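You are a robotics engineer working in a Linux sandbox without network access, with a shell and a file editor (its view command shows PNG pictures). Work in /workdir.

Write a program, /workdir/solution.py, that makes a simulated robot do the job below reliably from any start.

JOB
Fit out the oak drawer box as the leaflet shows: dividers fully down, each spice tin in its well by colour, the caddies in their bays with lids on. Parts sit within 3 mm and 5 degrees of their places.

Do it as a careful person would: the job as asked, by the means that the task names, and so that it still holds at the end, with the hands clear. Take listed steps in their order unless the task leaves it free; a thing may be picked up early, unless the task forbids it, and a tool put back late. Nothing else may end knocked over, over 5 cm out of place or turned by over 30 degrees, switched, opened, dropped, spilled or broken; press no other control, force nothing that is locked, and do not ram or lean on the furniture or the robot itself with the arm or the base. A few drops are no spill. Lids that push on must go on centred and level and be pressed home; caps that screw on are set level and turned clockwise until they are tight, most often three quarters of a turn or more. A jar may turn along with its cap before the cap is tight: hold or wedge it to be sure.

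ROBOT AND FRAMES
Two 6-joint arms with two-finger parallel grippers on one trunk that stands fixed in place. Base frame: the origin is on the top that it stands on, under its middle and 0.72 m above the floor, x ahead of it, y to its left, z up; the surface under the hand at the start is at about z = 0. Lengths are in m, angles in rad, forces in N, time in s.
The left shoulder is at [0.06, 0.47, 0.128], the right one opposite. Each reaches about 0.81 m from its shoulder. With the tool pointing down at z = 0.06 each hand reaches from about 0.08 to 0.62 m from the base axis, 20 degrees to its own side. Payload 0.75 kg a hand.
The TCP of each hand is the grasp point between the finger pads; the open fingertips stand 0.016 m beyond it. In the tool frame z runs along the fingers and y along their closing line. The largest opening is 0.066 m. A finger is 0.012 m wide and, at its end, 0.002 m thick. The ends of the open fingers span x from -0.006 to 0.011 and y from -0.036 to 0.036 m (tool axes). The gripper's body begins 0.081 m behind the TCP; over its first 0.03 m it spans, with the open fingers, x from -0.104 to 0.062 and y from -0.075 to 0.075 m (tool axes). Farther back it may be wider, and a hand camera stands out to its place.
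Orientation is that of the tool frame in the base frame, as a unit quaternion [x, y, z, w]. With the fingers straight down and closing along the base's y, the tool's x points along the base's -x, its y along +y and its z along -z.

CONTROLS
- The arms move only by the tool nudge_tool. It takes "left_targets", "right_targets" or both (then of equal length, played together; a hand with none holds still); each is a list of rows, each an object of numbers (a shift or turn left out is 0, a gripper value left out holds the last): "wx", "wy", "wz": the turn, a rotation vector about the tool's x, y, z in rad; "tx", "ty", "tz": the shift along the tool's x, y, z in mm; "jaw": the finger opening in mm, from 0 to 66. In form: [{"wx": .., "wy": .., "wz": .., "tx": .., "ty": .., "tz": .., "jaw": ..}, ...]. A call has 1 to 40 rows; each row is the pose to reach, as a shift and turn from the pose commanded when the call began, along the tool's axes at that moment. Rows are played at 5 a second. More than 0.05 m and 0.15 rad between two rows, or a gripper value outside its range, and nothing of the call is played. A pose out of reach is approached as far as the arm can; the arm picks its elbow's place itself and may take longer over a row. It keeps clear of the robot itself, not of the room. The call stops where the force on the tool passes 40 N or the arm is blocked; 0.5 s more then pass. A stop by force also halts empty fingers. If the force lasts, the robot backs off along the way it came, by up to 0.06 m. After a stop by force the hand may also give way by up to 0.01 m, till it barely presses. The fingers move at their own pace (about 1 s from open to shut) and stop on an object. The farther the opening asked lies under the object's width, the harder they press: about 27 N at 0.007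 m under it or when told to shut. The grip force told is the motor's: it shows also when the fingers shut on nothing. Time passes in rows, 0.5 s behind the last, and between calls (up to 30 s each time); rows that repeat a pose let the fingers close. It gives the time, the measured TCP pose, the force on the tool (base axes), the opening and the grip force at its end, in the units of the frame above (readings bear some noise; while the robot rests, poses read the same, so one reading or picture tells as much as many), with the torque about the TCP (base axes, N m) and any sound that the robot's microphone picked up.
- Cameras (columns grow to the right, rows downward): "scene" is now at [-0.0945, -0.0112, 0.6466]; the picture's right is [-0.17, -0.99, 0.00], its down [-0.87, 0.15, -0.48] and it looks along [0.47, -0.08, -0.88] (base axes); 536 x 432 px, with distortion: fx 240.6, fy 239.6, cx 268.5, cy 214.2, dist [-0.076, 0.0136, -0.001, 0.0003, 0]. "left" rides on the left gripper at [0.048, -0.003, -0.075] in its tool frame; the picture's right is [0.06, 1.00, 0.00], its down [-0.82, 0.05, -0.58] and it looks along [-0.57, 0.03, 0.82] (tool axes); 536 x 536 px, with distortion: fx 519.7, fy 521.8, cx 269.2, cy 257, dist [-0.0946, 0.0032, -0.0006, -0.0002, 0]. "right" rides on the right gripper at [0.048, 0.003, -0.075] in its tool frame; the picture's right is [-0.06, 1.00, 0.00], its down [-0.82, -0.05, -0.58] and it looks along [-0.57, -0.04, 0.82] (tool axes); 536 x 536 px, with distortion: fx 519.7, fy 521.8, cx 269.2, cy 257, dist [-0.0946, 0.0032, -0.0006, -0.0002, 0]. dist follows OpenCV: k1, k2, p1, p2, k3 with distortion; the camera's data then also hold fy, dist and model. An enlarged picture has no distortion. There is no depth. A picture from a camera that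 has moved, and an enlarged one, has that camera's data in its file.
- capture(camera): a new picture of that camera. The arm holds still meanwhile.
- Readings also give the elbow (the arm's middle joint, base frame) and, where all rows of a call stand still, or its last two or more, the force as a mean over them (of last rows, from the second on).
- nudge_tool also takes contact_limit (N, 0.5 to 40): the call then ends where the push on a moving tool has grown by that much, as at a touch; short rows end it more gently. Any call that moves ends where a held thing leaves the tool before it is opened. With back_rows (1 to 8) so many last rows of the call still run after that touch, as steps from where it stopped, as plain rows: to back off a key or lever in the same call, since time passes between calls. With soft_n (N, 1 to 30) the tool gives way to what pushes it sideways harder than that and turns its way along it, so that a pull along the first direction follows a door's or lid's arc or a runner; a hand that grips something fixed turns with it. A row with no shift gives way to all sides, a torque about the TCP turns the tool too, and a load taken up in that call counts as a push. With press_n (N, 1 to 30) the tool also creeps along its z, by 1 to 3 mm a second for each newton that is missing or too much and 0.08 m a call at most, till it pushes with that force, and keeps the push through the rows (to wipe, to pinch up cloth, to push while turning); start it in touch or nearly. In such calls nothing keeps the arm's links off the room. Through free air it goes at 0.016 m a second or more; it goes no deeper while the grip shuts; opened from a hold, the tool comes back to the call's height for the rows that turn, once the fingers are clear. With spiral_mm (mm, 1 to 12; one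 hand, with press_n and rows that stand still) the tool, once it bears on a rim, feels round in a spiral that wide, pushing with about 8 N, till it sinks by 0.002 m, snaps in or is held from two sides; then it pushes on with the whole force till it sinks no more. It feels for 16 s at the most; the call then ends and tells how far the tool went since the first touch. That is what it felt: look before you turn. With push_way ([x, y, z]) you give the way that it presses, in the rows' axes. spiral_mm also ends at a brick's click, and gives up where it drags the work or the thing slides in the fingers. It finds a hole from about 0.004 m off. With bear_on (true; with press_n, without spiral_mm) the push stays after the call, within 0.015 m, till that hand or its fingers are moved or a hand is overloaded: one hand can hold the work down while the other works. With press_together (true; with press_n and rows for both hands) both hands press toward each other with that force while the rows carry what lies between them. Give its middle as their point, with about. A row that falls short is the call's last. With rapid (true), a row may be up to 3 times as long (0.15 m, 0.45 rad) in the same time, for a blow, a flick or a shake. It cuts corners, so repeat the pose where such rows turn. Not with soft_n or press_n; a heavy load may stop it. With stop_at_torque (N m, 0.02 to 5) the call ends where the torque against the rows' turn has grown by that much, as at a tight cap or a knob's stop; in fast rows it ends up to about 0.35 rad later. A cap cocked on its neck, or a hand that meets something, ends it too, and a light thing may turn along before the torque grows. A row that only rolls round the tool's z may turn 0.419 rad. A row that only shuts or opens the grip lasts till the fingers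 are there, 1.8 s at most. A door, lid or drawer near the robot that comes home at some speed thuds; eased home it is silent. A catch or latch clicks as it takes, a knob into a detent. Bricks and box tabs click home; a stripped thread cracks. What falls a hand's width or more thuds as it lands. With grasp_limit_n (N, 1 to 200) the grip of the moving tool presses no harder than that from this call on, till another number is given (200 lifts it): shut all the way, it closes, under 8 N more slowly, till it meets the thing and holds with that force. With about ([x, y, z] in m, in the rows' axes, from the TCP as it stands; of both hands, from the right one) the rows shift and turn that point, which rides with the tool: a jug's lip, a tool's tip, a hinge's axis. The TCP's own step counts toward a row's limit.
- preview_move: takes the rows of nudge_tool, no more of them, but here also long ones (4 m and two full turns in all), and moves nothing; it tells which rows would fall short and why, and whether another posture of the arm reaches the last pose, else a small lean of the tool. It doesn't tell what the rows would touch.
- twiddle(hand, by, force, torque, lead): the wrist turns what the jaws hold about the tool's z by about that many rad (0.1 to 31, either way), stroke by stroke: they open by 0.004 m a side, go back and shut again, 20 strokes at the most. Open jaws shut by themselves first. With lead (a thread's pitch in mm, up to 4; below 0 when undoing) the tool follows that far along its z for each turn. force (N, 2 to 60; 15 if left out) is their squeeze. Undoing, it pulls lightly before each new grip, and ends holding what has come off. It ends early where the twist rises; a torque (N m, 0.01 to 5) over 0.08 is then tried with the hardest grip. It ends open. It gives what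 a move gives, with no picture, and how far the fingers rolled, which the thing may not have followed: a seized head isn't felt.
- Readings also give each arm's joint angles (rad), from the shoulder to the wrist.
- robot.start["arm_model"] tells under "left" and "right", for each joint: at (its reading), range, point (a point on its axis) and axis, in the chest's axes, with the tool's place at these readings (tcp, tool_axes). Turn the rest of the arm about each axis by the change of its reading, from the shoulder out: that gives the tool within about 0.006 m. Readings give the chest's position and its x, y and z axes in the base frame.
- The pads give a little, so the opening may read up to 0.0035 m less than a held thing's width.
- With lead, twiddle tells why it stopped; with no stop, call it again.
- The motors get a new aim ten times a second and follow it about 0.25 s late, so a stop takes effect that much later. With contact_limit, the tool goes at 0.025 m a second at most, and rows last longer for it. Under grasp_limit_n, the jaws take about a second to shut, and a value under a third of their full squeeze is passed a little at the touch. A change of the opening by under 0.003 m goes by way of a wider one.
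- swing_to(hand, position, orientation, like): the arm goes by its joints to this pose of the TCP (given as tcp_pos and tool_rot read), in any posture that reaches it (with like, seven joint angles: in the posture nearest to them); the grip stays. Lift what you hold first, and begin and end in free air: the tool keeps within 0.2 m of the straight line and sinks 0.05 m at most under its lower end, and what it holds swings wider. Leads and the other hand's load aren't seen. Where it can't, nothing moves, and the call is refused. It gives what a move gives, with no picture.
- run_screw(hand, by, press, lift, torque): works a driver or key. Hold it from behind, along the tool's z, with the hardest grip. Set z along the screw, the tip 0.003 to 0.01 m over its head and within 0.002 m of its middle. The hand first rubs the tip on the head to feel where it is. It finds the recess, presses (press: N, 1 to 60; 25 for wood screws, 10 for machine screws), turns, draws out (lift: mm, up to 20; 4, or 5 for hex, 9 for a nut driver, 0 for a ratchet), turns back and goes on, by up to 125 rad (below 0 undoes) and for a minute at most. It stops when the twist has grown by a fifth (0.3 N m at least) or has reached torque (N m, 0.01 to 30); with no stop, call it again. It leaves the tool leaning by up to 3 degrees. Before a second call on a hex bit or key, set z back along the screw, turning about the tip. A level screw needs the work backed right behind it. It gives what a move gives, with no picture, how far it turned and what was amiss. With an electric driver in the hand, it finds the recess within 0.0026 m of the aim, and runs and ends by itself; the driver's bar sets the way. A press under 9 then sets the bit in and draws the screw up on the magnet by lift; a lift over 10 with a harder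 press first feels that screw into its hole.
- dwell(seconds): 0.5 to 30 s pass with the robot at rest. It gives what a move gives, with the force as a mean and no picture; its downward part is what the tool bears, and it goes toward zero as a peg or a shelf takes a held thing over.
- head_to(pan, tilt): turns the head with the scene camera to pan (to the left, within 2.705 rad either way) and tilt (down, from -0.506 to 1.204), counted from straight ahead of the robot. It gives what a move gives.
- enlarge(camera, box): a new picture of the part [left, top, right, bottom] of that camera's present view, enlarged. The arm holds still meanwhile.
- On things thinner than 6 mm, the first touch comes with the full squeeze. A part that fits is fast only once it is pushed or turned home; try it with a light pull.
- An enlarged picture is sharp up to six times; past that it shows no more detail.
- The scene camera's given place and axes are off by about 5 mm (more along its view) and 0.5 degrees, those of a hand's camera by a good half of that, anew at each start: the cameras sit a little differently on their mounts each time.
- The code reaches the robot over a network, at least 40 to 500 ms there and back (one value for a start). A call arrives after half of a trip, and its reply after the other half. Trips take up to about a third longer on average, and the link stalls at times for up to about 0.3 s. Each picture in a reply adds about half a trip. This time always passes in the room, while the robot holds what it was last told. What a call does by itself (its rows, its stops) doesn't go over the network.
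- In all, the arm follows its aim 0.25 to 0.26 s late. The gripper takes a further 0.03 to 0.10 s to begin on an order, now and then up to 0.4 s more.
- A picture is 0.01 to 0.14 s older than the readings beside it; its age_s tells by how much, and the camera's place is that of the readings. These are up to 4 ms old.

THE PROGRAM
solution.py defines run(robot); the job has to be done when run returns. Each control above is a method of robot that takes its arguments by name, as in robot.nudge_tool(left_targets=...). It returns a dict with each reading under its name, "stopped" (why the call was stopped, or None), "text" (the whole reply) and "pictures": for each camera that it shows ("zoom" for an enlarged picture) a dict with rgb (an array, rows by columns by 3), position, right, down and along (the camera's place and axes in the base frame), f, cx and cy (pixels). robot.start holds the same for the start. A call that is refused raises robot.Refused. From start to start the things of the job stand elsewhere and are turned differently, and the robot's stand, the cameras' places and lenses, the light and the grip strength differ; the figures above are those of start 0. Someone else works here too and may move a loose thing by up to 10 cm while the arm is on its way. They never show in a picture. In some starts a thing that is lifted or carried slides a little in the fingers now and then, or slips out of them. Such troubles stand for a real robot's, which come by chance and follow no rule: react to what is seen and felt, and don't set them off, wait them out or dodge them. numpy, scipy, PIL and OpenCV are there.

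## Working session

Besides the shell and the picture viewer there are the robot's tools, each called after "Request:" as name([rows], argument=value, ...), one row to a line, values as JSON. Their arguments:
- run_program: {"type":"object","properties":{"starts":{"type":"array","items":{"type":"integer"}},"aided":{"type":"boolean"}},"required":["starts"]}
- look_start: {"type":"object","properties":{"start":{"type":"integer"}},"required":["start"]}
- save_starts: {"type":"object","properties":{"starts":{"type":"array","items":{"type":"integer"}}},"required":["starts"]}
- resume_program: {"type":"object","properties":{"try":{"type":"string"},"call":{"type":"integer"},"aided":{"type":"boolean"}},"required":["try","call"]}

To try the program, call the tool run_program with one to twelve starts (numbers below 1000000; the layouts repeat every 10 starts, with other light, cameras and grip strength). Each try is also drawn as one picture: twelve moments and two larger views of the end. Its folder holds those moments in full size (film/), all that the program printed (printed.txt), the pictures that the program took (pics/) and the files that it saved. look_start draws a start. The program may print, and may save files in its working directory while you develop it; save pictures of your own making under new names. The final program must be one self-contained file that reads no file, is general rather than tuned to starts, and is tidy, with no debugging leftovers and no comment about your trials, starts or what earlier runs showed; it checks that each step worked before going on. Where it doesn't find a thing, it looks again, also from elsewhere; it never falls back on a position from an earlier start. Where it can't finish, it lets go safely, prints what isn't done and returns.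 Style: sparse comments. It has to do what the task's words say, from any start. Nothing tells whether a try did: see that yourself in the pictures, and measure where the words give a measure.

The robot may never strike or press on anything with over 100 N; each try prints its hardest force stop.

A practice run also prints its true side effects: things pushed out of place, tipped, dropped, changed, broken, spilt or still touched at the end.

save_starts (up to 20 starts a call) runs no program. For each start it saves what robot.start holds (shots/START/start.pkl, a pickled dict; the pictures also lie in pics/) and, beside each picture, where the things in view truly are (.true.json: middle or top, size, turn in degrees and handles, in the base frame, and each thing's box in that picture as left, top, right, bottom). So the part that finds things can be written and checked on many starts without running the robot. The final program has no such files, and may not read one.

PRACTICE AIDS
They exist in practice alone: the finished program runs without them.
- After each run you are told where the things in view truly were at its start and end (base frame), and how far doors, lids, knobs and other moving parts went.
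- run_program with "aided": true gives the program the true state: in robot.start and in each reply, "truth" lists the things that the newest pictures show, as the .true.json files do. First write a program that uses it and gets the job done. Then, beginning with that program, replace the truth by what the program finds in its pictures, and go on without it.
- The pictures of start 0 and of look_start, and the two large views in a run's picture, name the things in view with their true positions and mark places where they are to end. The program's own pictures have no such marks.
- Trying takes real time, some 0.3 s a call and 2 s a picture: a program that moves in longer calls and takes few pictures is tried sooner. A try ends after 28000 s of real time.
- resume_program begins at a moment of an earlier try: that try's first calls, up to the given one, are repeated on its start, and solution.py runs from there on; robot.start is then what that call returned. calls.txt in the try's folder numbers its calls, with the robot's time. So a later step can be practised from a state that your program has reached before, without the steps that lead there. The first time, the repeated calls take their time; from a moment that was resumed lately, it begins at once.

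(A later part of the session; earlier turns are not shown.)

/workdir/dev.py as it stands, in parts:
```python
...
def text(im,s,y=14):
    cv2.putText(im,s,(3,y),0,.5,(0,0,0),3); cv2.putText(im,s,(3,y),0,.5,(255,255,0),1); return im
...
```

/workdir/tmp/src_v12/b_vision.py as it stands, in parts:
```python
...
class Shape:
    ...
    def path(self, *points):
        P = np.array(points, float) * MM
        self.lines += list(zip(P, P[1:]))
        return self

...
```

```bash
cd /workdir && cat src/c_parts.py src/e_arm.py
```

```text
# ---------------------------------------------------------------- the kit (origin under the middle, long axis y)

GROOVES, SLOT_Y, FLOOR, RIM, WELL_PITCH = (-66.5, 0.0, 66.5), 23.5, 8, 62, 46


def box_shape():
    """The green front is at +y."""
    s = Shape().block((-141, 141), (-130, 130), (0, FLOOR)).block((-148, 148), (130, 148), (0, 74), True)
    s.block((-141, -133), (-130, 130), (0, RIM)).block((129, 141), (-130, 130), (0, RIM))
    s.block((-141, 141), (-130, -122), (0, RIM)).block((-141, 141), (122, 130), (0, RIM))
    s.path((-141, 130, 0), (-141, -130, 0), (141, -130, 0), (141, 130, 0))
    s.frame((-141, 141), (-130, 130), RIM).posts((-141, 141), (-130, 130), (0, RIM))
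    s.posts((-129, 129), (-118, 118), (FLOOR, RIM))
    for z in (FLOOR, RIM):
        s.path((129, -118, z), (129, 118, z))

    def grooved_wall(at, half, grooves):
        cuts = [-half, *grooves, half]
        for a, b in zip(cuts, cuts[1:]):
            i, j = a in grooves, b in grooves
            s.block(*zip(at(a + 4.3 * i, 0, 0), at(b - 4.3 * j, 5, RIM)))
            s.path(at(a + 5.6 * i, 0, RIM), at(b - 5.6 * j, 0, RIM))
            s.path(at(a + 4.3 * i, 0, FLOOR), at(b - 4.3 * j, 0, FLOOR))
        for g in grooves:
            s.path(at(g - 5.6, 0, RIM), at(g - 5.6, 4, RIM), at(g + 5.6, 4, RIM), at(g + 5.6, 0, RIM))
            for side in (-4.3, 4.3):
                for depth in (0, 4):
                    s.path(at(g + side, depth, FLOOR), at(g + side, depth, RIM - 4))

    grooved_wall(lambda a, depth, z: (a, 118 + depth, z), 129, GROOVES)
    grooved_wall(lambda a, depth, z: (a, -118 - depth, z), 129, GROOVES)
    grooved_wall(lambda a, depth, z: (-129 - depth, a, z), 118, (SLOT_Y,))
    return s


def dark_shape():
    a, b = SLOT_Y - 4.4, SLOT_Y + 4.4
    s = Shape().block((-1, 4), (-121.5, 121.5), (0, 40))
    s.block((-4, 4), (-121.5, a), (0, 40)).block((-4, 4), (b, 121.5), (0, 40))
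    outline = [(-4, -121.5), (-4, a), (-1, a), (-1, b), (-4, b), (-4, 121.5), (4, 121.5), (4, -121.5), (-4, -121.5)]
    for z in (0, 40):
        s.path(*[(x, y, z) for x, y in outline])
    return s.posts((-4, 4), (-121.5, 121.5), (0, 40)).posts((-4,), (a, b), (0, 40))


def board(s, outline):
    for x in (-4, 4):
        s.path(*[(x, y, z) for y, z in outline + outline[:1]])
    for y, z in outline:
        if z in (0, 40):
            s.path((-4, y, z), (4, y, z))
    return s


def twin_shape():
    s = Shape().block((-4, 4), (-99.25, 98.25), (0, 19.5))
    for y in ((-99.25, -37.65), (-28.85, 28.85), (37.65, 98.25)):
        s.block((-4, 4), y, (0, 40))
    notch = [(-5.5, 40), (-4.4, 37), (-4.4, 19.5), (4.4, 19.5), (4.4, 37), (5.5, 40)]
    slots = [(c + y, z) for c in (-33.25, 33.25) for y, z in notch]
    return board(s, [(-99.25, 0), (-99.25, 40)] + slots + [(98.25, 40), (98.25, 0)])


def cross_shape():
    a, b = SLOT_Y - 4.4, SLOT_Y + 4.4
    s = Shape().block((-4, 4), (-121.5, 121.5), (20.5, 40))
    s.block((-4, 4), (-121.5, a), (0, 40)).block((-4, 4), (b, 121.5), (0, 40))
    return board(s, [(-121.5, 0), (-121.5, 40), (121.5, 40), (121.5, 0), (b, 0), (b, 20.5), (a, 20.5), (a, 0)])


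def rack_shape():
    s = Shape().block((-28, 28), (-117, 117), (0, 22), True)
    for y in np.arange(-2, 3) * WELL_PITCH:
        s.hole(y, 20.7).ring(20.7, 22, y).ring(20.7, 0, y)
    return s


def caddy_shape():
    s = Shape().block((-28, 28), (-44, 44), (0, 5))
    for k in (-1, 1):
        s.block((23 * k, 28 * k), (-44, 44), (0, 54)).block((-28, 28), (39 * k, 44 * k), (0, 54))
    s.frame((-28, 28), (-44, 44), 0).frame((-28, 28), (-44, 44), 54).posts((-28, 28), (-44, 44), (0, 54))
    return s.frame((-23, 23), (-39, 39), 54)


def lid_shape():
    s = Shape().block((-28, 28), (-44, 44), (6, 10.4), True).block((-22, 22), (-38, 38), (0, 6))
    return s.rod(7, (10.4, 25)).ring(6.5, 25.7)


SHAPES = {
    "box": box_shape(), "dark": dark_shape(), "twin": twin_shape(), "cross": cross_shape(), "rack": rack_shape(),
    "tin": Shape().rod(20, (0, 60)).ring(20, 0).ring(20, 60), "caddy": caddy_shape(), "lid": lid_shape(),
    "stand": Shape().block((-80, 80), (-99, -79), (0, 18), True).block((-80, 80), (79, 99), (0, 18), True),
}
CLOSE_UP = {**SHAPES, "tin": Shape().ring(20, 47.3)}  # the seam of a tin's cap tells its top
HANDLE = Shape().block((-55, 55), (148, 182), (0, 50))
STAND_SLOTS = {"dark divider": 60, "twin divider": 20, "cross divider 1": -20, "cross divider 2": -60}
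TIN_COLOURS = ("black", "white", "green", "yellow", "red")

# Places in the box's frame, as the leaflet shows them.
BAYS = [shift(x * MM, 72.75 * MM, FLOOR * MM) for x in (-99.75, -33.25, 33.25)]
PLACES = {
    "dark": [shift(GROOVES[2] * MM, 0, FLOOR * MM)],
    "twin": [shift(-33.25 * MM, SLOT_Y * MM, FLOOR * MM) @ rz(-math.pi / 2)],
    "cross": [shift(x * MM, 0, FLOOR * MM) for x in GROOVES[:2]],
    "rack": [shift(99.75 * MM, 0, FLOOR * MM)],
    "tin": [shift(99.75 * MM, k * WELL_PITCH * MM, FLOOR * MM) for k in (2, 1, 0, -1, -2)],
    "caddy": BAYS,
}

# Log red/green, blue/green and brightness against the worktop: mean and spread.
COLOURS = {
    "oak": ((0.07, -0.12, -0.25), (0.10, 0.14, 0.60)), "brown": ((0.10, 0.04, -0.95), (0.09, 0.12, 0.40)),
    "black": ((-0.11, 0.20, -0.95), (0.09, 0.14, 0.40)), "white": ((-0.13, 0.19, 0.30), (0.09, 0.12, 0.35)),
    "green": ((-0.52, -0.18, -0.55), (0.20, 0.20, 0.50)), "yellow": ((0.07, -0.82, -0.12), (0.15, 0.28, 0.50)),
    "red": ((0.68, 0.14, -0.60), (0.28, 0.20, 0.50)),
}


# ---------------------------------------------------------------- the robot's solids

TIP = 16.2 * MM


def finger_shape(k):
    tip = [(-1.5, 0, 16.2), (8.5, 0, 16.2), (8.5, 1.5 * k, 16.2), (-1.5, 1.5 * k, 16.2)]
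    waist = [(-20, 5.1 * k, -35), (18.3, 5.1 * k, -35), (18.3, 25.3 * k, -35), (-20, 25.3 * k, -35)]
    root = [(x, y * k, z) for x, z in ((-24, -48), (30, -46), (-18, -75), (18, -75)) for y in (7, 27)]
    s = Shape().wedge(tip + waist).wedge(waist + root).path(*tip[:2])
    for a, b in zip(tip, waist):
        s.path(a, b)
    return s


FINGERS = {k: finger_shape(k) for k in (-1, 1)}
PALM = (Shape().block((-20, 20), (-75, 75), (-98, -74)).block((-30, 30), (-40, 40), (-100, -81))
        .block((-36, 20), (-22, 22), (-140, -95)).block((-22, 22), (-25, 25), (-218, -140))
        .block((-111, -63), (-21, 21), (-134, -95)).block((-70, -30), (-10, 10), (-138, -112)))
LENS = Shape().block((42, 63), (-11, 11), (-92, -72)).block((20, 50), (-4, 4), (-92, -82))
FOREARM = Shape().block((-20, 20), (-25, 25), (-25, 315)).block((-22, 38), (-27, 27), (120, 235))
UPPER_ARM = Shape().block((-45, 22), (-40, 40), (-30, 325))
ARM_BASE = Shape().rod(105, (0, 12)).rod(72, (0, 85)).rod(58, (0, 150))
KEEP_OUT = Shape().rod(113, (0, 86))  # the arm does not go this near its own base
POLE = Shape().rod(48, (0, 25)).rod(24, (0, 600))
HAND_CAMERA = {"left": pose(np.array([47.39, -2.86, -74.13]) * MM, rot([-0.4901, -0.4620, 1.4592])),
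               "right": pose(np.array([47.65, 2.98, -74.99]) * MM, rot([-0.4687, -0.4981, 1.5744]))}


# ---------------------------------------------------------------- the arms

DOWN = ry(math.pi)
OPEN = 66 * MM
JOINT_SIGNS = {"left": np.array([-1, 1, 1, -1, 1, -1]), "right": np.ones(6)}
JOINT_ERROR = np.array([0.015, 0.015, 0.015, 0.04, 0.04, 0.04])
BASE_ERROR = np.array([6, 5, 2]) * MM


class Trouble(Exception):
    """A step did not work."""


class Lost(Trouble):
    """The part is not where it was thought to be."""


class Dropped(Lost):
    """The part has left the fingers."""


class Stuck(Lost):
    """There is no way to grip the part as it seems to lie."""


class Blocked(Lost):
    """The hand has met something hard."""


def weight_torque(side, q):
    a, b, _, d, _ = links(side, q)
    masses = [(0.79, a, 0.21, 2), (0.73, b, 0.184, 3), (0.715, d, 0.1, 5)]
    axes = [(1, a, a[:3, 1]), (2, b, b[:3, 1]), (3, d, b[:3, 2]), (4, d, d[:3, 1])]
    torque = np.zeros(6)
    for kg, T, z, joints in masses:
        for j, pivot, axis in axes[:joints - 1]:
            arm = T[:3, 3] + z * T[:3, 2] - pivot[:3, 3]
            torque[j] += 9.81 * kg * (axis[0] * arm[1] - axis[1] * arm[0])
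    return torque


def arm_solids(side, H, q, jaw):
    upper, fore = links(side, q)[:2]
    fingers = [(FINGERS[k], H @ shift(y=k * jaw / 2)) for k in (-1, 1)]
    return fingers + [(PALM, H), (LENS, H), (FOREARM, fore), (UPPER_ARM, upper)]


def homeward(arm, H, distance):
    way = (SHOULDER[arm.name] - H[:3, 3])[:2]
    return shift(*way / np.linalg.norm(way) * distance) @ H


class Arm:
    """Moves one arm against its joints' friction and learns how its true pose differs from the readings."""

    def __init__(self, robot, side):
        self.robot, self.name, self.outward = robot, side, np.sign(SHOULDER[side][1])
        self.camera, self.wide = HAND_CAMERA[side], Picture(robot.start["pictures"][side], self)
        rng = np.random.default_rng(0)
        self.waves = rng.normal(size=(12, 6)) * [2.0, 2.0, 1.5, 1.0, 1.0, 1.0]
        self.squeeze = 15.0
        self.side_limit = 0.65  # how far to its side the room is known to be free
        self.read(robot.start)
        self.error = np.zeros(self.error_model(self.q).shape[1])
        self.error_cov = np.eye(len(self.error))
        self.slack = np.zeros(6)
        self.shoulder_drag = np.zeros(3)
        self.command, self.jaw = forward(side, self.q), OPEN

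    def read(self, reply):
        q = np.delete(reply[self.name + "_joint angles"], 2) * JOINT_SIGNS[self.name]
        finer = np.clip(reply[self.name + "_tcp_pos"] - forward(self.name, q)[:3, 3], -MM, MM)
        self.q = q + 0.7 * np.linalg.pinv(jacobian(self.name, q)[:3], 0.1) @ finer
        self.width = reply[self.name + "_grip_width"]
        self.squeeze = max(self.squeeze, reply[self.name + "_grip_force"])

    def error_model(self, q):
        """How joint offsets, sag, a shifted base and a smooth remainder move the TCP."""
        J, phase = jacobian(self.name, q), self.waves @ q
        smooth = np.r_[np.cos(phase), np.sin(phase)] / math.sqrt(len(phase))
        return np.c_[J * JOINT_ERROR, np.eye(6)[:, :3] * BASE_ERROR,
                     (J * weight_torque(self.name, q))[:, 1:5] * [0.0015, 0.002, 0.008, 0.008],
                     np.kron(smooth, np.diag([MM] * 3 + [0.004] * 3))]

    def true_pose(self, q):
        return moved(forward(self.name, q), self.error_model(q) @ self.error + self.slack)

    def at(self, poses=()):
        return poses[self.name] if self.name in poses else self.true_pose(self.q)

    def spread(self):
        A = self.error_model(self.q)
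        return A @ self.error_cov @ A.T + np.diag([0.5 * MM] * 3 + [0.002] * 3) ** 2

    def learn(self, H, cov):
        A, prior = self.error_model(self.q), self.spread()
        gain = self.error_cov @ A.T @ np.linalg.inv(prior)
        seen = gap(H, forward(self.name, self.q))
        self.error = self.error + gain @ (seen - A @ self.error)
        self.error_cov = self.error_cov - gain @ (prior - cov) @ gain.T
        self.slack = seen - A @ self.error

    def rough_joints(self, H):
        q = inverse(self.name, shift(*-self.error[6:9] * BASE_ERROR) @ H)
        return None if q is None else q - self.error[:6] * JOINT_ERROR

    def joints(self, H):
        """The joint readings at which the TCP truly is at H, or None."""
        q = self.rough_joints(H)
        for _ in range(3):
            if q is not None:
                q = inverse(self.name, moved(H, -self.error_model(q) @ self.error - self.slack))
        return q if q is not None and (q > Q_LOW).all() and (q < Q_HIGH).all() else None

    def solids(self, poses=()):
        return arm_solids(self.name, self.at(poses), self.q, self.width)

    def picture(self, points=None):
        """A picture from the hand, enlarged if points are given. Its camera data refine the joint readings."""
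        if points is None:
            picture = Picture(self.robot.capture(camera=self.name)["pictures"][self.name], self)
        else:
            picture = enlarged(self.robot, self.name, self.wide, apply(inv(self.at() @ self.camera), points))
        q = inverse(self.name, picture.cam @ inv(HAND_CAMERA[self.name]))
        if q is not None and np.abs(q - self.q).max() < 0.03:
            self.q = q
        picture.cam = self.at() @ self.camera
        return picture

    def lead(self, q, way):
        """How far the command must lie from q for joints that arrive there going the given way."""
        g = weight_torque(self.name, q)
        friction = np.array([2.5, 10 + 1.3 * abs(g[1]), 5.5, 1.8, 3, 2.5])
        lead = 0.001 * (g * [0, 3.4, 1.9, 12, 8, 0] + way * friction)
        lead[1] += self.shoulder_drag[int(way[1])]
        return lead

    def call(self, control, command, **arguments):
        try:
            reply = getattr(self.robot, control)(**arguments)
        except self.robot.Refused as refusal:
            raise Trouble(str(refusal))
        self.read(reply)
        self.command = forward(self.name, self.q) if reply["stopped"] else command
        if reply["stopped"]:
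            raise (Dropped if "left the tool" in reply["stopped"] else Blocked)(reply["stopped"].split(";")[0])
        reached = forward(self.name, self.q + self.lead(self.q, np.zeros(6)))
        if "out of reach" in reply["text"] and apart(reached, command)[0] > 3 * MM:
            self.command = reached
            if apart(reached, command)[0] > 12 * MM:
                raise Trouble(f"the {self.name} arm fell short")

    def swing(self, T):
        like = np.insert(inverse(self.name, T) * JOINT_SIGNS[self.name], 2, 0).tolist()
        self.call("swing_to", T, hand=self.name, position=T[:3, 3].tolist(), orientation=to_quat(T), like=like)

    def play(self, poses, jaws):
        for first in range(0, len(poses), 40):
            rows = []
            for T, jaw in zip(poses[first:first + 40], jaws[first:]):
                D = inv(self.command) @ T
                values = np.r_[rotvec(D[:3, :3]), D[:3, 3] / MM, min(66.0, max(0.0, jaw / MM))].tolist()
                rows.append(dict(zip(("wx", "wy", "wz", "tx", "ty", "tz", "jaw"), values)))
            self.jaw = jaw
            self.call("nudge_tool", T, **{self.name + "_targets": rows})

    def grip(self, jaw, rows=5):
        self.play([self.command] * rows, [jaw] * rows)

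    def follow(self, path, jaw=None, rest=2, anchor=False):
        """Takes the TCP through true poses, one a row, and then stops leaning on the friction.

        Rows are relative, so the command drifts; with anchor, the move ends on an absolute command.
        """
        aims, before, way = [], self.q, np.zeros(6)
        for H in path:
            nearby = (self.joints(homeward(self, H, d)) for d in ((0,) if H is path[-1] else (0, 0.005, 0.012, 0.025)))
            q = next((q for q in nearby if q is not None), None)
            if q is None:
                raise Trouble(f"out of the {self.name} arm's reach")
            moves = np.abs(q - before) > 1e-3
            way, before = np.where(moves, np.sign(q - before), way), np.where(moves, q, before)
            aims.append(forward(self.name, q + self.lead(q, way)))
        at_ease = forward(self.name, q + self.lead(q, 0 * way))
        aims += aims[-1:] * rest + [at_ease] * (rest > 0)
        self.play(aims, [self.jaw if jaw is None else jaw] * len(aims))
        if anchor:
            self.swing(at_ease)
            self.shoulder_drag[int(way[1])] += 0.2 * abs(way[1]) * np.clip(q[1] - self.q[1], -0.006, 0.006)

    def settle(self, H, points, tolerance, tries=2):
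        """Corrects the hand's pose, if possible without moving the stiff shoulder."""
        for _ in range(tries):
            miss = apply(self.at(), points) - apply(H, points)
            q = self.joints(H)
            if q is None or np.abs(miss * (1, 1, 0.6)).max() < tolerance:
                break
            rise = (self.q[1] - q[1]) / np.linalg.solve(jacobian(self.name, q), np.eye(6)[2])[1]
            self.follow([shift(z=rise * (abs(rise) < 1.3 * tolerance)) @ H])
```

```bash
cd /workdir && ls runs/043_start643/pics | grep png | sed -n 230,420p | tr '\n' ' '; ls runs/043_start643/film; grep -n "" runs/043_start643/calls.txt | sed -n 560,640p | cut -c1-160 | tr '\n' ';'
```

```text
233_left.png 234_zoom.png 235_zoom.png 239_left.png 240_zoom.png 241_zoom.png 245_left.png 246_zoom.png 247_zoom.png 254_zoom.png 255_zoom.png 256_zoom.png 257_scene.png 260_right.png 266_right.png 267_zoom.png 268_zoom.png 278_right.png 279_zoom.png 280_zoom.png 282_right.png 283_zoom.png 284_zoom.png 290_zoom.png 291_zoom.png 292_zoom.png 293_scene.png 296_right.png 304_zoom.png 305_zoom.png 306_zoom.png 307_zoom.png 308_zoom.png 309_zoom.png 310_zoom.png 311_zoom.png 312_scene.png 315_right.png 316_zoom.png 322_right.png 323_zoom.png 324_zoom.png 329_right.png 330_zoom.png 331_zoom.png 336_zoom.png 337_zoom.png 338_zoom.png 339_scene.png 342_right.png 350_right.png 351_zoom.png 352_zoom.png 357_right.png 358_zoom.png 359_zoom.png 364_zoom.png 365_zoom.png 366_zoom.png 367_scene.png 370_right.png 376_right.png 377_zoom.png 378_zoom.png 382_right.png 383_zoom.png 384_zoom.png 390_zoom.png 391_zoom.png 392_zoom.png 393_scene.png 396_right.png 402_right.png 403_zoom.png 404_zoom.png 408_right.png 409_zoom.png 410_zoom.png 412_right.png 413_zoom.png 414_zoom.png 417_right.png 418_zoom.png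 419_zoom.png 424_zoom.png 425_zoom.png 426_zoom.png 427_scene.png 430_right.png 437_right.png 438_zoom.png 439_zoom.png 443_right.png 444_zoom.png 445_zoom.png 451_zoom.png 452_zoom.png 453_zoom.png 454_scene.png 457_left.png 464_left.png 465_zoom.png 466_zoom.png 478_left.png 479_zoom.png 480_zoom.png 485_zoom.png 486_zoom.png 487_zoom.png 488_scene.png 491_left.png 497_left.png 498_zoom.png 499_zoom.png 507_left.png 508_zoom.png 509_zoom.png 516_zoom.png 517_zoom.png 518_zoom.png 519_scene.png 522_left.png 529_left.png 530_zoom.png 531_zoom.png 541_left.png 542_zoom.png 543_zoom.png 550_zoom.png 551_zoom.png 552_zoom.png 553_scene.png 556_right.png 563_right.png 564_zoom.png 565_zoom.png 568_right.png 569_zoom.png 570_zoom.png 576_zoom.png 577_zoom.png 578_zoom.png 579_scene.png 582_right.png 589_right.png 590_zoom.png 591_zoom.png 594_right.png 595_zoom.png 596_zoom.png 599_right.png 600_zoom.png 601_zoom.png 606_right.png 607_zoom.png 608_zoom.png 616_zoom.png 617_zoom.png 618_zoom.png 619_scene.png 622_right.png 631_zoom.png 632_zoom.png 633_zoom.png 634_zoom.png 635_zoom.png 636_zoom.png 637_zoom.png 638_zoom.png 645_zoom.png 646_zoom.png 647_zoom.png 648_zoom.png 649_zoom.png 650_zoom.png 651_zoom.png 652_zoom.png 653_zoom.png 654_zoom.png 655_zoom.png 656_zoom.png 657_zoom.png 658_zoom.png 659_scene.png 660_zoom.png 661_zoom.png 662_zoom.png 663_zoom.png 664_zoom.png 665_zoom.png 666_zoom.png 00_0s.png
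01_77s.png
02_233s.png
03_425s.png
04_700s.png
05_900s.png
06_1187s.png
07_1487s.png
08_1811s.png
09_1987s.png
10_2292s.png
11_2615s.png
560:560 1244.3 s nudge_tool;561:561 1244.8 s capture;562:562 1245.4 s enlarge;563:563 1246.1 s enlarge;564:564 1250.6 s nudge_tool;565:565 1252.0 s nudge_tool;566:566 1253.5 s nudge_tool;567:567 1262.5 s nudge_tool;568:568 1263.8 s nudge_tool;569:569 1265.8 s nudge_tool;570:570 1266.2 s enlarge;571:571 1266.9 s enlarge;572:572 1267.6 s enlarge;573:573 1271.7 s capture;574:574 1275.9 s nudge_tool;575:575 1277.0 s swing_to;576:576 1277.5 s capture;577:577 1280.4 s nudge_tool;578:578 1282.8 s nudge_tool;579:579 1284.7 s nudge_tool;580:580 1293.7 s nudge_tool;581:581 1295.7 s nudge_tool;582:582 1304.7 s nudge_tool;583:583 1306.2 s nudge_tool;584:584 1308.4 s nudge_tool;585:585 1308.8 s enlarge;586:586 1309.5 s enlarge;587:587 1310.2 s enlarge;588:588 1310.9 s enlarge;589:589 1313.0 s enlarge;590:590 1313.6 s enlarge;591:591 1314.3 s enlarge;592:592 1315.0 s enlarge;593:593 1327.7 s nudge_tool;594:594 1328.8 s swing_to;595:595 1332.9 s nudge_tool;596:596 1341.3 s nudge_tool;597:597 1343.4 s nudge_tool;598:598 1343.9 s enlarge;599:599 1344.6 s enlarge;600:600 1345.3 s enlarge;601:601 1346.0 s enlarge;602:602 1348.1 s enlarge;603:603 1348.8 s enlarge;604:604 1349.5 s enlarge;605:605 1350.3 s enlarge;606:606 1351.0 s enlarge;607:607 1351.7 s enlarge;608:608 1352.4 s enlarge;609:609 1353.1 s enlarge;610:610 1353.8 s enlarge;611:611 1354.5 s enlarge;612:612 1355.1 s capture;613:613 1357.2 s enlarge;614:614 1357.9 s enlarge;615:615 1358.7 s enlarge;616:616 1371.4 s enlarge;617:617 1372.0 s enlarge;618:618 1378.3 s enlarge;619:619 1379.0 s enlarge;620:620 1379.7 s enlarge;621:621 1391.1 s nudge_tool;622:622 1392.2 s swing_to;623:623 1394.0 s nudge_tool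;624:624 1398.0 s nudge_tool;625:625 1405.5 s nudge_tool;626:626 1407.7 s nudge_tool;627:627 1408.1 s enlarge;628:628 1408.8 s enlarge;629:629 1409.5 s enlarge;630:630 1410.1 s enlarge;631:631 1412.2 s enlarge;632:632 1412.9 s enlarge;633:633 1413.6 s enlarge;634:634 1414.3 s enlarge;635:635 1415.0 s enlarge;636:636 1415.7 s enlarge;637:637 1416.4 s enlarge;638:638 1417.1 s enlarge;639:639 1417.9 s enlarge;640:640 1418.6 s enlarge;
```

```bash
cd /workdir && ls runs/043_start643/pics | grep png | grep -v zoom | sort -n | awk -F_ '$1>620' | tr '\n' ' '; python - <<'E'
from PIL import Image,ImageDraw
import glob,os
d='runs/043_start643/pics/'
fs=sorted(glob.glob(d+'*.png'),key=lambda f:int(os.path.basename(f).split('_')[0]))
sel=[f for f in fs if 622<=int(os.path.basename(f).split('_')[0])<=638][:9]+[f for f in fs if 'left' in f and int(os.path.basename(f).split('_')[0])>640][:3]
W=400
im=Image.new('RGB',(W*4,W*3))
for i,f in enumerate(sel):
    a=Image.open(f).convert('RGB'); a.thumbnail((W,W)); ImageDraw.Draw(a).text((3,3),os.path.basename(f),fill='yellow'); im.paste(a,(i%4*W,i//4*W))
im.save('tmp/a.png')
E
```

```text
622_right.png 659_scene.png 688_scene.png 718_scene.png 751_scene.png 784_scene.png 817_scene.png 866_scene.png 896_scene.png 928_scene.png 958_scene.png 1001_scene.png 1014_scene.png 1017_left.png 1054_scene.png 1099_scene.png 1142_scene.png 
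```

View /workdir/tmp/a.png

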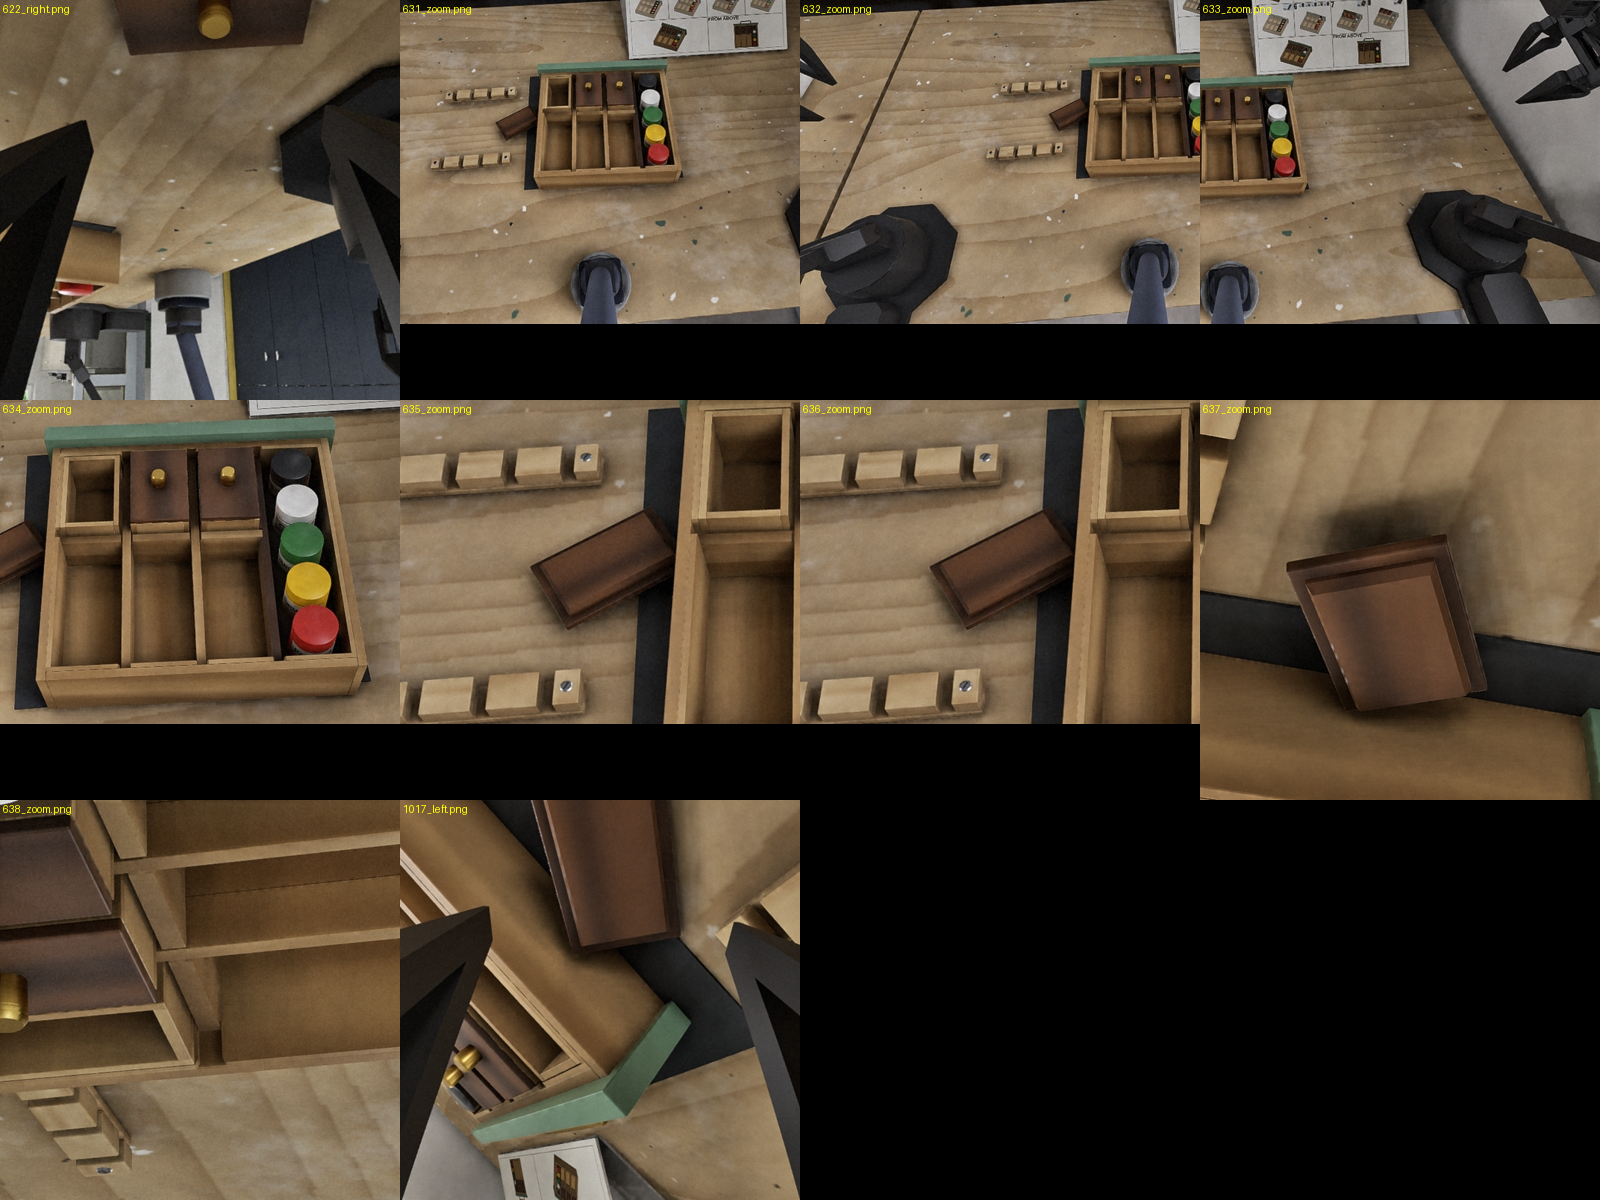

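```bash
cd /workdir && cat src/f_world.py
```

```text
# ---------------------------------------------------------------- what is where

SNUG = -0.15 * MM
MAT = 2 * MM
ROLLS = {"tin": (0, 90), "caddy": (0, 45, 90, 270), "lid": (0,), "rack": (0,)}


def level(move, swivel, rise=0.0, tilt=0.0):
    return np.diag([move, move, rise, tilt, tilt, swivel]) ** 2


def pivoted(deviations, offset, axes):
    """Covariance of a pose that shifts along the axes and turns about a pivot, from which it lies at the offset."""
    x, y, z = offset
    A = np.kron(np.eye(2), axes)
    A[:3, 3:] = [[0, z, -y], [-z, 0, x], [y, -x, 0]] @ axes
    return A @ np.diag(np.square(deviations)) @ A.T


def tumbled(thing, scale=1.0):
    """Covariance of the pose of a thing that need not stand level."""
    T = thing.local
    deviations = np.array([3 * MM, 4 * MM, 3 * MM, 0.04, 0.15, 0.05]) * scale
    return pivoted(deviations, T[:3, 3] - corners(thing.shape, T).mean(0), T[:3, :3])


def standing(_):
    return level(3 * MM, 0.07, 0.5 * MM)


def resting(shape, R):
    """The pose of a shape that is turned by R and lies on the worktop, centred on the origin."""
    P = corners(shape, R)
    return shift(*-P.mean(0)[:2], -P[:, 2].min()) @ R


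def grounded(shape, T):
    """T kept above the worktop, or the pose next to it in which the shape lies flat there."""
    axis = T[:3, np.abs(T[2, :3]).argmax()]
    lean = np.cross(axis * np.sign(axis[2]), (0, 0, 1))
    angle, P = math.asin(np.linalg.norm(lean)), corners(shape, T)
    flat = shift(*P.mean(0)[:2]) @ resting(shape, pose(R=rot(lean / np.sinc(angle / math.pi)) @ T[:3, :3]))
    if (P - corners(shape, flat))[:, 2].mean() < (5 if angle < 0.12 else 1) * MM and angle < 0.45:
        return flat
    return shift(z=max(0.0, -edge_points(shape, T)[:, 2].min() - MM)) @ T


def about_middle(shape, R):
    middle = pose(corners(shape, np.eye(4)).mean(0))
    return middle @ R @ inv(middle)


def flips(kind):
    """The turns that hardly change a part's outline."""
    half = [turn(axis, math.pi) for axis in (1, 0, 2)]
    if kind == "lid":
        return [np.eye(4), shift(z=16.4 * MM) @ half[0]]
    turns = {"caddy": [ry(a * DEG) for a in (90, 180, 270)], "tin": half[:1], "rack": []}.get(kind, half)
    return [about_middle(SHAPES[kind], R) for R in [np.eye(4)] + turns]


def core(shape):
    """Points well inside a solid."""
    lo, hi = corners(shape, np.eye(4))[[0, -1]]
    P = np.random.default_rng(0).uniform(lo, hi, (8000, 3))
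    return P[shape.distance(P) < -2 * MM][:400]


class Thing:
    """Its pose is kept relative to what carries it: nothing, the box or a hand."""

    def __init__(self, name, kind, colour):
        self.name, self.kind, self.colour, self.shape = name, kind, colour, SHAPES[kind]
        self.parent = self.local = self.grasp = None
        self.origin = self.host = self.seat = None
        self.spread = level(0.7 * MM, 0.01, 0.3 * MM)
        self.done, self.stops, self.troubles, self.failures = False, 0, 0, 0
        self.missed = []
        self.last_seen = None  # while it is lost: its last pose and a scene picture from before
        self.ways = []  # after a fall: each of its flips with the evidence for it

    def at(self, poses=()):
        T = poses[self.name] if self.name in poses else self.local
        return T if self.parent is None else self.parent.at(poses) @ T

    def place(self):
        """Where it belongs: at its seat in the box, the rack or a caddy."""
        return self.host.at() @ self.seat

    def ideal(self):
        """Its place if the rack or caddy that it belongs in sat dead centre too."""
        return self.host.ideal() @ self.seat if self.host else self.at()

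    def put(self, T, parent=None):
        self.parent, self.local = parent, T if parent is None else inv(parent.at()) @ T


class World:
    def __init__(self, robot):
        self.robot = robot
        self.arms = [Arm(robot, side) for side in SHOULDER]
        self.box, self.stand = Thing("box", "box", "oak"), Thing("stand", "stand", "oak")
        self.dividers = [Thing(name, name.split()[0], "brown" if "dark" in name else "oak") for name in STAND_SLOTS]
        self.rack = Thing("rack", "rack", "brown")
        self.tins = [Thing(colour + " tin", "tin", colour) for colour in TIN_COLOURS]
        self.caddies = [Thing(f"caddy {i}", "caddy", "oak") for i in (1, 2, 3)]
        self.lids = [Thing(f"lid {i}", "lid", "brown") for i in (1, 2, 3)]
        self.parts = self.dividers + [self.rack] + self.tins + self.caddies + self.lids
        self.fixtures = [(POLE, np.eye(4))] + [(ARM_BASE, shift(*p[:2])) for p in SHOULDER.values()]
        self.head = self.head_fix = self.tint = self.before = None
        self.refuted = []

    def things(self):
        known = [t for t in [self.box, self.stand] + self.parts if t.local is not None]
        return [t for t in known if t.parent is not self.box or self.box in known]

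    def held(self, arm):
        return next((t for t in self.parts if t.parent is arm), None)

    def tallest(self):
        tops = [edge_points(t.shape, t.at())[:, 2].max() for t in self.things() if t.parent not in self.arms]
        return max(tops, default=0)

    def other(self, arm):
        return self.arms[1 - self.arms.index(arm)]

    def snapshot(self):
        picture = Picture(self.robot.capture(camera="scene")["pictures"]["scene"])
        picture.cam = self.head_fix @ picture.cam
        return picture

    def zoom(self, points):
        """An enlarged scene picture that shows the points."""
        picture = enlarged(self.robot, "scene", self.head, apply(inv(self.head.cam), points))
        picture.cam = self.head_fix @ picture.cam
        self.tint = picture.tint = picture.tint if self.tint is None else self.tint
        return picture

    def layout(self, picture):
        """Lays out everything that the picture may show."""
        carrier, rest = picture.carrier, {arm.name: arm.at() for arm in self.arms}
        back = inv(rest[carrier.name] @ carrier.camera if carrier else picture.cam)
        near = []
        for thing in self.things():
            uv = picture.project(apply(back, corners(thing.shape, thing.at(rest), 0.02)))
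            if (uv.max(0) > 0).all() and (uv.min(0) < (picture.width, picture.height)).all():
                near.append(thing)

        def lay_out(poses):
            poses = {**rest, **poses}
            back = inv(poses[carrier.name] @ carrier.camera if carrier else poses.get("head", picture.cam))
            out = [(t.name if t.name in poses or t is self.box or t.done else None, t.shape, back @ t.at(poses), SNUG)
                   for t in near]
            for arm in self.arms:
                for i, (shape, T) in enumerate(arm.solids(poses)[:2 if arm is carrier else 6]):
                    out.append((None, shape, back @ T, MM if i < 2 else 3 * MM))
            return out + [(None, shape, back @ T, 0.0) for shape, T in self.fixtures[1:]]

        return picture, lay_out

    def fit(self, views, spreads, effort=1):
        """Fits the poses of the things and arms that have a spread; changes nothing yet."""
        unknowns = {x.name: Unknown(x.at() if x in self.arms else x.local, s) for x, s in spreads.items()}
        fit = Fit(unknowns, [self.layout(view) for view in views])
        if not (unknowns and fit.solve(effort)):
            return None
        for i, view in enumerate(views if len(views) > 1 else ()):
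            arm, (count, share) = view.carrier, fit.support("box", i)
            if arm in spreads and not self.held(arm) and count > 100 and share < 0.75:
                alone = self.fit([view], {arm: spreads[arm] + level(3 * MM, 0.012, 3 * MM, 0.012)}, 6)
                if alone and alone.support("box")[1] > share + 0.12:
                    unknowns[arm.name].T = alone.poses[arm.name]
                    fit.solve(effort)
        return fit

    def accept(self, fit):
        for thing in self.things():
            thing.local = fit.poses.get(thing.name, thing.local)
        for arm in self.arms:
            if arm.name in fit.poses:
                arm.learn(fit.poses[arm.name], fit.cov[arm.name])

    def neighbours(self, thing, T):
        loose = [t for t in self.parts if t.parent is None and t.local is not None and t is not thing]
        return sorted(loose, key=lambda t: apart(t.at(), T)[0])[:3]

    def surroundings(self, thing, T, views):
        """Spreads of what else has to be fitted to place a thing near T from these views."""
        return {**{v.carrier: v.carrier.spread() for v in views if v.carrier},
                **{t: t.spread for t in self.neighbours(thing, T)}}

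    def best_pose(self, thing, views, seeds, spread, effort=1):
        """Moves the thing to the best fit that begins at any of the seeds; tells its quality."""
        best = 0.0, seeds[len(seeds) // 2]
        for thing.local in seeds:
            fit = self.fit(views, {thing: spread(thing)}, effort)
            if fit:
                count = fit.support(thing.name)[0]
                quality = (fit.quality(thing.name) * count + 20) / (count + 100)
                best = max(best, (quality, fit.poses[thing.name]), key=lambda x: x[0])
        thing.local = best[1]
        return best[0]

    def overview(self):
        self.tint = None
        return [Overhead(self.zoom([(x, y, z) for x in (-0.03, 0.66) for y in ys for z in (0, 0.07)]))
                for ys in ((-0.3, 0.3), (0.14, 0.68), (-0.78, -0.18))]

    def guesses(self, maps, group, colour, step, count, change=None):
        """Likely poses where the picture has changed, or else beside the known things."""
        taken = [corners(t.shape, t.at(), 0.008) for t in self.things()]
        yaws = np.arange(0, 180, step) * DEG
        found, best = [], []
        for m in maps:
            chance = 0.6 + change.at(m.plane(0.02)) if change else m.outside(taken)
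            found += m.candidates(group, colour, yaws, count, chance)
        for _, T in sorted(found, key=lambda x: -x[0]):
            if all(apart(T, B)[0] > 0.012 or apart(T, B)[1] > 0.3 for B, _ in best):
                best.append((T, best_map(maps, T).picture))
        return best[:count]

    def rate(self, thing, T, picture, spread=standing):
        """Fits a thing near the guess T and tells how well edges and colour bear that out."""
        thing.put(T)
        fit = self.fit([picture], {thing: spread(thing)})
        thing.local = None
        if fit is None:
            return 0.0, T
        T = fit.poses[thing.name]
        tone = colour_match(picture, thing.shape, T, thing.colour)
        in_view = min(1.0, fit.support(thing.name)[0] / (0.025 * picture.focal[0]))
        return fit.quality(thing.name) * in_view * min(1.0, tone / 0.35) * self.trust(thing, T), T

    def trust(self, thing, T):
        """Less than 1 where a closer look has failed, far from where the thing was lost, or if a lid shows no knob."""
        far = (thing.last_seen is not None and math.dist(T[:2, 3], thing.last_seen[0][:2, 3]) > 0.22
               and thing.kind != "tin")
        doubts = sum(kind == thing.kind and apart(T, B)[0] < 5 * MM for kind, B in self.refuted)
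        return 0.7 ** far * 0.7 ** (thing.kind == "lid" and T[2, 2] < -0.5) * 0.9 ** doubts

    def find_box(self, maps):
        box, rated, before = self.box, [], self.box.local
        box.local = None
        for T, picture in self.guesses(maps[:1], [(box.shape, shift(z=MAT))], "oak", 2.5, 3):
            turns = [T @ rz(k * math.pi / 2) @ shift(z=MAT) for k in range(4)]
            front = [(x * MM, 139 * MM, 74 * MM) for x in range(-140, 141, 10)]
            greens = [sample(picture.log, picture.project(apply(inv(picture.cam) @ B, front))) for B in turns]
            T = turns[int(np.argmax([(g[:, 1] - g[:, 0]).mean() for g in greens]))]
            box.put(T)
            fit = self.fit([picture], {box: level(10 * MM, 0.04, 6 * MM, 0.01)}, 3)
            if fit:
                rated.append((fit.support(box.name)[1], fit.poses[box.name]))
        T = max(rated, key=lambda x: x[0], default=(0, box.local))[1]
        box.put(shift(*T[:2, 3], MAT) @ rz(yaw_of(T)))
        picture = self.zoom(corners(box.shape, box.local, 0.01))
        fit = Fit({"head": Unknown(picture.cam, level(0, 0, 8 * MM, 0.01)),
                   "box": Unknown(box.local, level(6 * MM, 0.01))}, [self.layout(picture)])
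        if not fit.solve(4) or fit.support("box")[1] < 0.5:
            box.local = before
            raise Trouble("the drawer box was not found")
        self.accept(fit)
        self.correct_head(fit.poses["head"] @ inv(picture.cam), maps)

    def correct_head(self, change, maps):
        self.head_fix = change @ self.head_fix
        for picture in [self.head] + [m.picture for m in maps]:
            picture.cam = change @ picture.cam
        maps[:] = [Overhead(m.picture) for m in maps]

    def find_stand(self, maps):
        slots = {t: shift(STAND_SLOTS[t.name] * MM, 0, 6 * MM) for t in self.dividers}
        slots[self.stand] = np.eye(4)
        rated = []
        for guess, picture in self.guesses(maps[:1], [(t.shape, slots[t]) for t in self.dividers], "oak", 3, 6):
            back = inv(picture.cam)
            fit = Fit({"all": Unknown(guess, level(6 * MM, 0.03))},
                      [(picture, lambda p: [("all", t.shape, back @ p["all"] @ T, SNUG) for t, T in slots.items()])])
            if fit.solve(1):
                for T in (fit.poses["all"], fit.poses["all"] @ rz(math.pi)):
                    tones = [colour_match(picture, t.shape, T @ slots[t], t.colour) for t in self.dividers]
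                    rated.append((fit.support()[1] + 0.5 * min(tones), T))
        score, T = max(rated, key=lambda x: x[0], default=(0, None))
        if score < 0.55:
            raise Trouble("the dividers were not found")
        for thing, slot in slots.items():
            thing.put(T @ slot)

    def find_loose(self, maps, things):
        """Finds like things that stand upright on the worktop."""
        first = things[0]
        step = {"tin": 180, "rack": 4}.get(first.kind, 7.5)
        guesses = self.guesses(maps, [(first.shape, np.eye(4))], first.colour, step, 4 * len(things) + (step < 180) * 6)
        rated = sorted((self.rate(first, T, picture) for T, picture in guesses), key=lambda x: -x[0])
        missing = list(things)
        for score, T in rated:
            if missing and all(t.local is None or apart(T, t.local)[0] > 0.05 for t in things):
                if not maps[0].picture.carrier:
                    score, T = self.rate(first, T, self.zoom(corners(first.shape, T, 0.025)))
                if score > 0.42:
                    missing.pop().put(T)

    def find_missing(self, maps):
        for things in [[t] for t in self.tins] + [[self.rack], self.caddies, self.lids]:
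            missing = [t for t in things if t.local is None]
            if missing:
                self.find_loose(maps, missing)
        for arm in self.arms:
            outermost = max(t.at()[1, 3] * arm.outward for t in self.things())
            arm.side_limit = max(arm.side_limit, outermost + 0.08)

    def survey(self):
        self.robot.head_to(pan=-0.08, tilt=1.02)
        self.head_fix = np.eye(4)
        self.head = self.before = self.snapshot()
        maps = self.overview()
        self.find_box(maps)
        self.find_stand(maps)
        self.find_missing(maps)

    def glance(self, thing, picture):
        """Whether a picture shows the thing where it is thought to be."""
        fit = self.fit([picture], {thing: level(1.5 * MM, 0.02)}, 0)
        if fit is None or fit.support(thing.name)[0] < 10:
            return True
        return fit.quality(thing.name) > 0.35 and colour_match(picture, thing.shape, thing.at(), thing.colour) > 0.25

    def views(self, area):
        """Pictures of an area from the scene camera and from each hand that faces it."""
        facing = [arm for arm in self.arms
                  if arm.wide.inside(arm.wide.project(apply(inv(arm.at() @ arm.camera), area.mean(0))))]
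        return [self.zoom(area)] + [arm.picture(area) for arm in facing]

    def overlap(self, thing, T):
        """The share of a thing at T that would be inside others."""
        P = apply(T, core(thing.shape))
        solids = [(t.shape, t.at()) for t in self.things() if t is not thing] + self.fixtures
        return np.any([shape.distance(apply(inv(S), P)) < 0 for shape, S in solids], 0).mean()

    def landed(self, thing, T):
        """The lowest pose with room for the thing on the scene camera's line of sight to T."""
        sight = self.head.cam[:3, 3] - corners(thing.shape, T).mean(0)
        poses = (pose(sight / sight[2] * z * MM) @ T for z in range(0, 76, 3))
        return next((B for B in poses if self.overlap(thing, B) < 0.015), T)

    def explain_away(self, picture):
        """Lets the edges of the known things count for little."""
        solids = [item[1:] for item in self.layout(picture)[1]({})]
        for shape, T, _ in solids:
            for u, v in visible_edges(picture, shape, T, solids, 2)[1] if shape in SHAPES.values() else ():
                cv2.circle(picture.weight, (round(u), round(v)), 2, 0.35, -1)
        return picture

    def evidence(self, thing, picture, poses):
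        """How strongly the picture's edges speak for a fitted pose."""
        items = self.layout(picture)[1](poses)
        for T in (T for name, _, T, _ in items if name == thing.name):
            _, uv, tangent, _ = visible_edges(picture, CLOSE_UP[thing.kind], T, [item[1:] for item in items], 2)
            if len(uv):
                _, miss, plain = edge_table(picture, uv, tangent, 4)
                return (plain[:, 5] / (1 + (miss[:, 5] / 1.8) ** 2) - 0.3).sum()
        return 0.0

    def tell_way_up(self, thing, views):
        """Weighs a fallen thing's flips against each other and takes the likeliest."""
        T, outlines, fitted = thing.local, [], []
        for F, _ in thing.ways:
            thing.local = T @ F
            fit = self.fit(views, {thing: tumbled(thing, 0.4), **self.surroundings(thing, thing.at(), views)}, 2)
            outlines.append((fit.poses, fit.poses[thing.name] @ inv(F)) if fit else ({}, T))
        for way in thing.ways:
            votes = [sum(self.evidence(thing, view, {**poses, thing.name: B @ way[0]}) for view in views)
                     for poses, B in outlines]
            way[1] = 0.8 * way[1] + max(votes)
            fitted.append(outlines[int(np.argmax(votes))][1] @ way[0])
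        best = int(np.argmax([votes for _, votes in thing.ways]))
        thing.local = fitted[best]
        thing.put(grounded(thing.shape, thing.at()), thing.parent)
        thing.ways = [[inv(thing.ways[best][0]) @ F, votes] for F, votes in thing.ways[best:] + thing.ways[:best]]

    def fallen_guesses(self, thing, last, maps, change):
        shape = thing.shape
        maps = [Overhead(self.explain_away(m.picture)) for m in maps]
        rolls = ROLLS.get(thing.kind, range(0, 180, 30))
        seeds = [shift(z=min(0.0, z * MM - last[2, 3])) @ last for z in (21, 6, 32, 50, 62)]
        for R in [ry(a * DEG) for a in rolls] + [rx(90 * DEG), rx(-90 * DEG)] * (thing.kind == "caddy"):
            rest, step = resting(shape, R), 3 if thing in self.dividers + [self.rack] else 9
            guesses = self.guesses(maps, [(shape, rest)], thing.colour, step, 4, change)
            seeds += [self.landed(thing, T @ rest) for T, _ in guesses]
        rated = [self.rate(thing, T, best_map(maps, T).picture, tumbled) for T in seeds]
        rated = [(score + 0.2 * change.at(apply(T, core(shape))).mean(), T)
                 for score, T in rated if self.overlap(thing, T) < 0.1]
        best = [T for _, T in sorted(rated, key=lambda x: -x[0])]
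        return best[:1] + seeds[:1] + [thing.origin] * (thing.origin is not None) + best[1:8]

    def inspect(self, thing, seeds, change):
        """Looks closely at guesses that lie near each other; gives the best score and its pose."""
        thing.local = None
        views = self.views(corners(thing.shape, seeds[0], 0.05))
        fit = self.fit(views, self.surroundings(thing, seeds[0], views), 2)
        if fit and fit.support()[1] > 0.55:
            self.accept(fit)
        views = [self.explain_away(view) for view in views]

        def scored(seed):
            score = self.best_pose(thing, views, [seed @ F for F in flips(thing.kind)], tumbled, 3)
            T = thing.local
            score *= min(1.0, colour_match(views[0], thing.shape, T, thing.colour) / 0.2) * self.trust(thing, T)
            back = any(B is not None and math.dist(*[corners(thing.shape, C).mean(0) for C in (B, T)]) < near
                       for B, near in ((thing.origin, 0.008), (thing.last_seen[0], 0.02)))
            askew = np.abs(T[2, :3]).max() < 0.99
            score += 0.15 * max(back, change.at(apply(T, core(thing.shape))).mean()) - 0.03 * askew
            return score * (self.overlap(thing, T) < 0.1), T

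        best = max(map(scored, seeds), key=lambda x: x[0])
        if best[0] < 0.6:
            seeds = any_way_up([Overhead(view) for view in views], thing.shape, best[1] if best[0] > 0.35 else seeds[0])
            best = max([best, *map(scored, seeds)], key=lambda x: x[0])
        return best

    def find_fallen(self, thing, maps):
        """Finds a thing that may lie any way up, also on others."""
        last, before = thing.last_seen
        change = Change(before, self.snapshot())
        groups = {}
        for T in self.fallen_guesses(thing, last, maps, change):
            middle = tuple(corners(thing.shape, T).mean(0))
            groups.setdefault(next((m for m in groups if math.dist(m, middle) < 0.045), middle), []).append(T)
        best = 0.42, None
        for seeds in list(groups.values())[:5]:
            if best[0] < 0.66:
                best = max(best, self.inspect(thing, seeds, change), key=lambda x: x[0])
        thing.local = best[1]

    def refresh(self, lost=None):
        """Looks over the worktop and finds again whatever has moved, above all the lost thing."""
        if lost:
            self.forget(lost)
        maps = self.overview()
        fit = self.fit([self.zoom(corners(self.box.shape, self.box.local, 0.01))], {self.box: level(3 * MM, 0.02)}, 2)
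        if fit and fit.quality("box") > 0.45:
            self.accept(fit)
        else:
            self.find_box(maps)
        for thing in self.things():
            loose = thing in self.parts and thing.parent is None and thing not in self.dividers
            if loose and not self.glance(thing, best_map(maps, thing.at()).picture):
                self.forget(thing)
        self.find_missing(maps)
        for thing in (t for t in self.parts if t.last_seen):
            if thing.local is None:
                self.find_fallen(thing, maps)
            if thing.local is not None:
                if thing is lost or thing.local[2, 2] < 0.95:
                    self.after_fall(thing, thing.last_seen[0])
                thing.last_seen = None

    def forget(self, thing):
        thing.last_seen = thing.at(), self.before
        thing.parent = thing.local = None

    def after_fall(self, thing, last):
        """Settles which way up a thing has come to lie; the less it would have had to turn, the likelier."""
        if thing.kind == "tin":
            thing.local = thing.local @ rz(math.atan2(thing.local[2, 1], thing.local[2, 0]))
        axes = [1, 2] if thing in self.dividers else [2]
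        thing.ways = [[F, 2.5 * np.sum(((thing.local @ F) * last)[:3, axes])] for F in flips(thing.kind)]
        self.tell_way_up(thing, self.views(corners(thing.shape, thing.local, 0.02)))
        if np.abs(apply(inv(self.box.at()), thing.local[:3, 3])[:2]).max() < 0.14:
            thing.put(thing.local, self.box)
```

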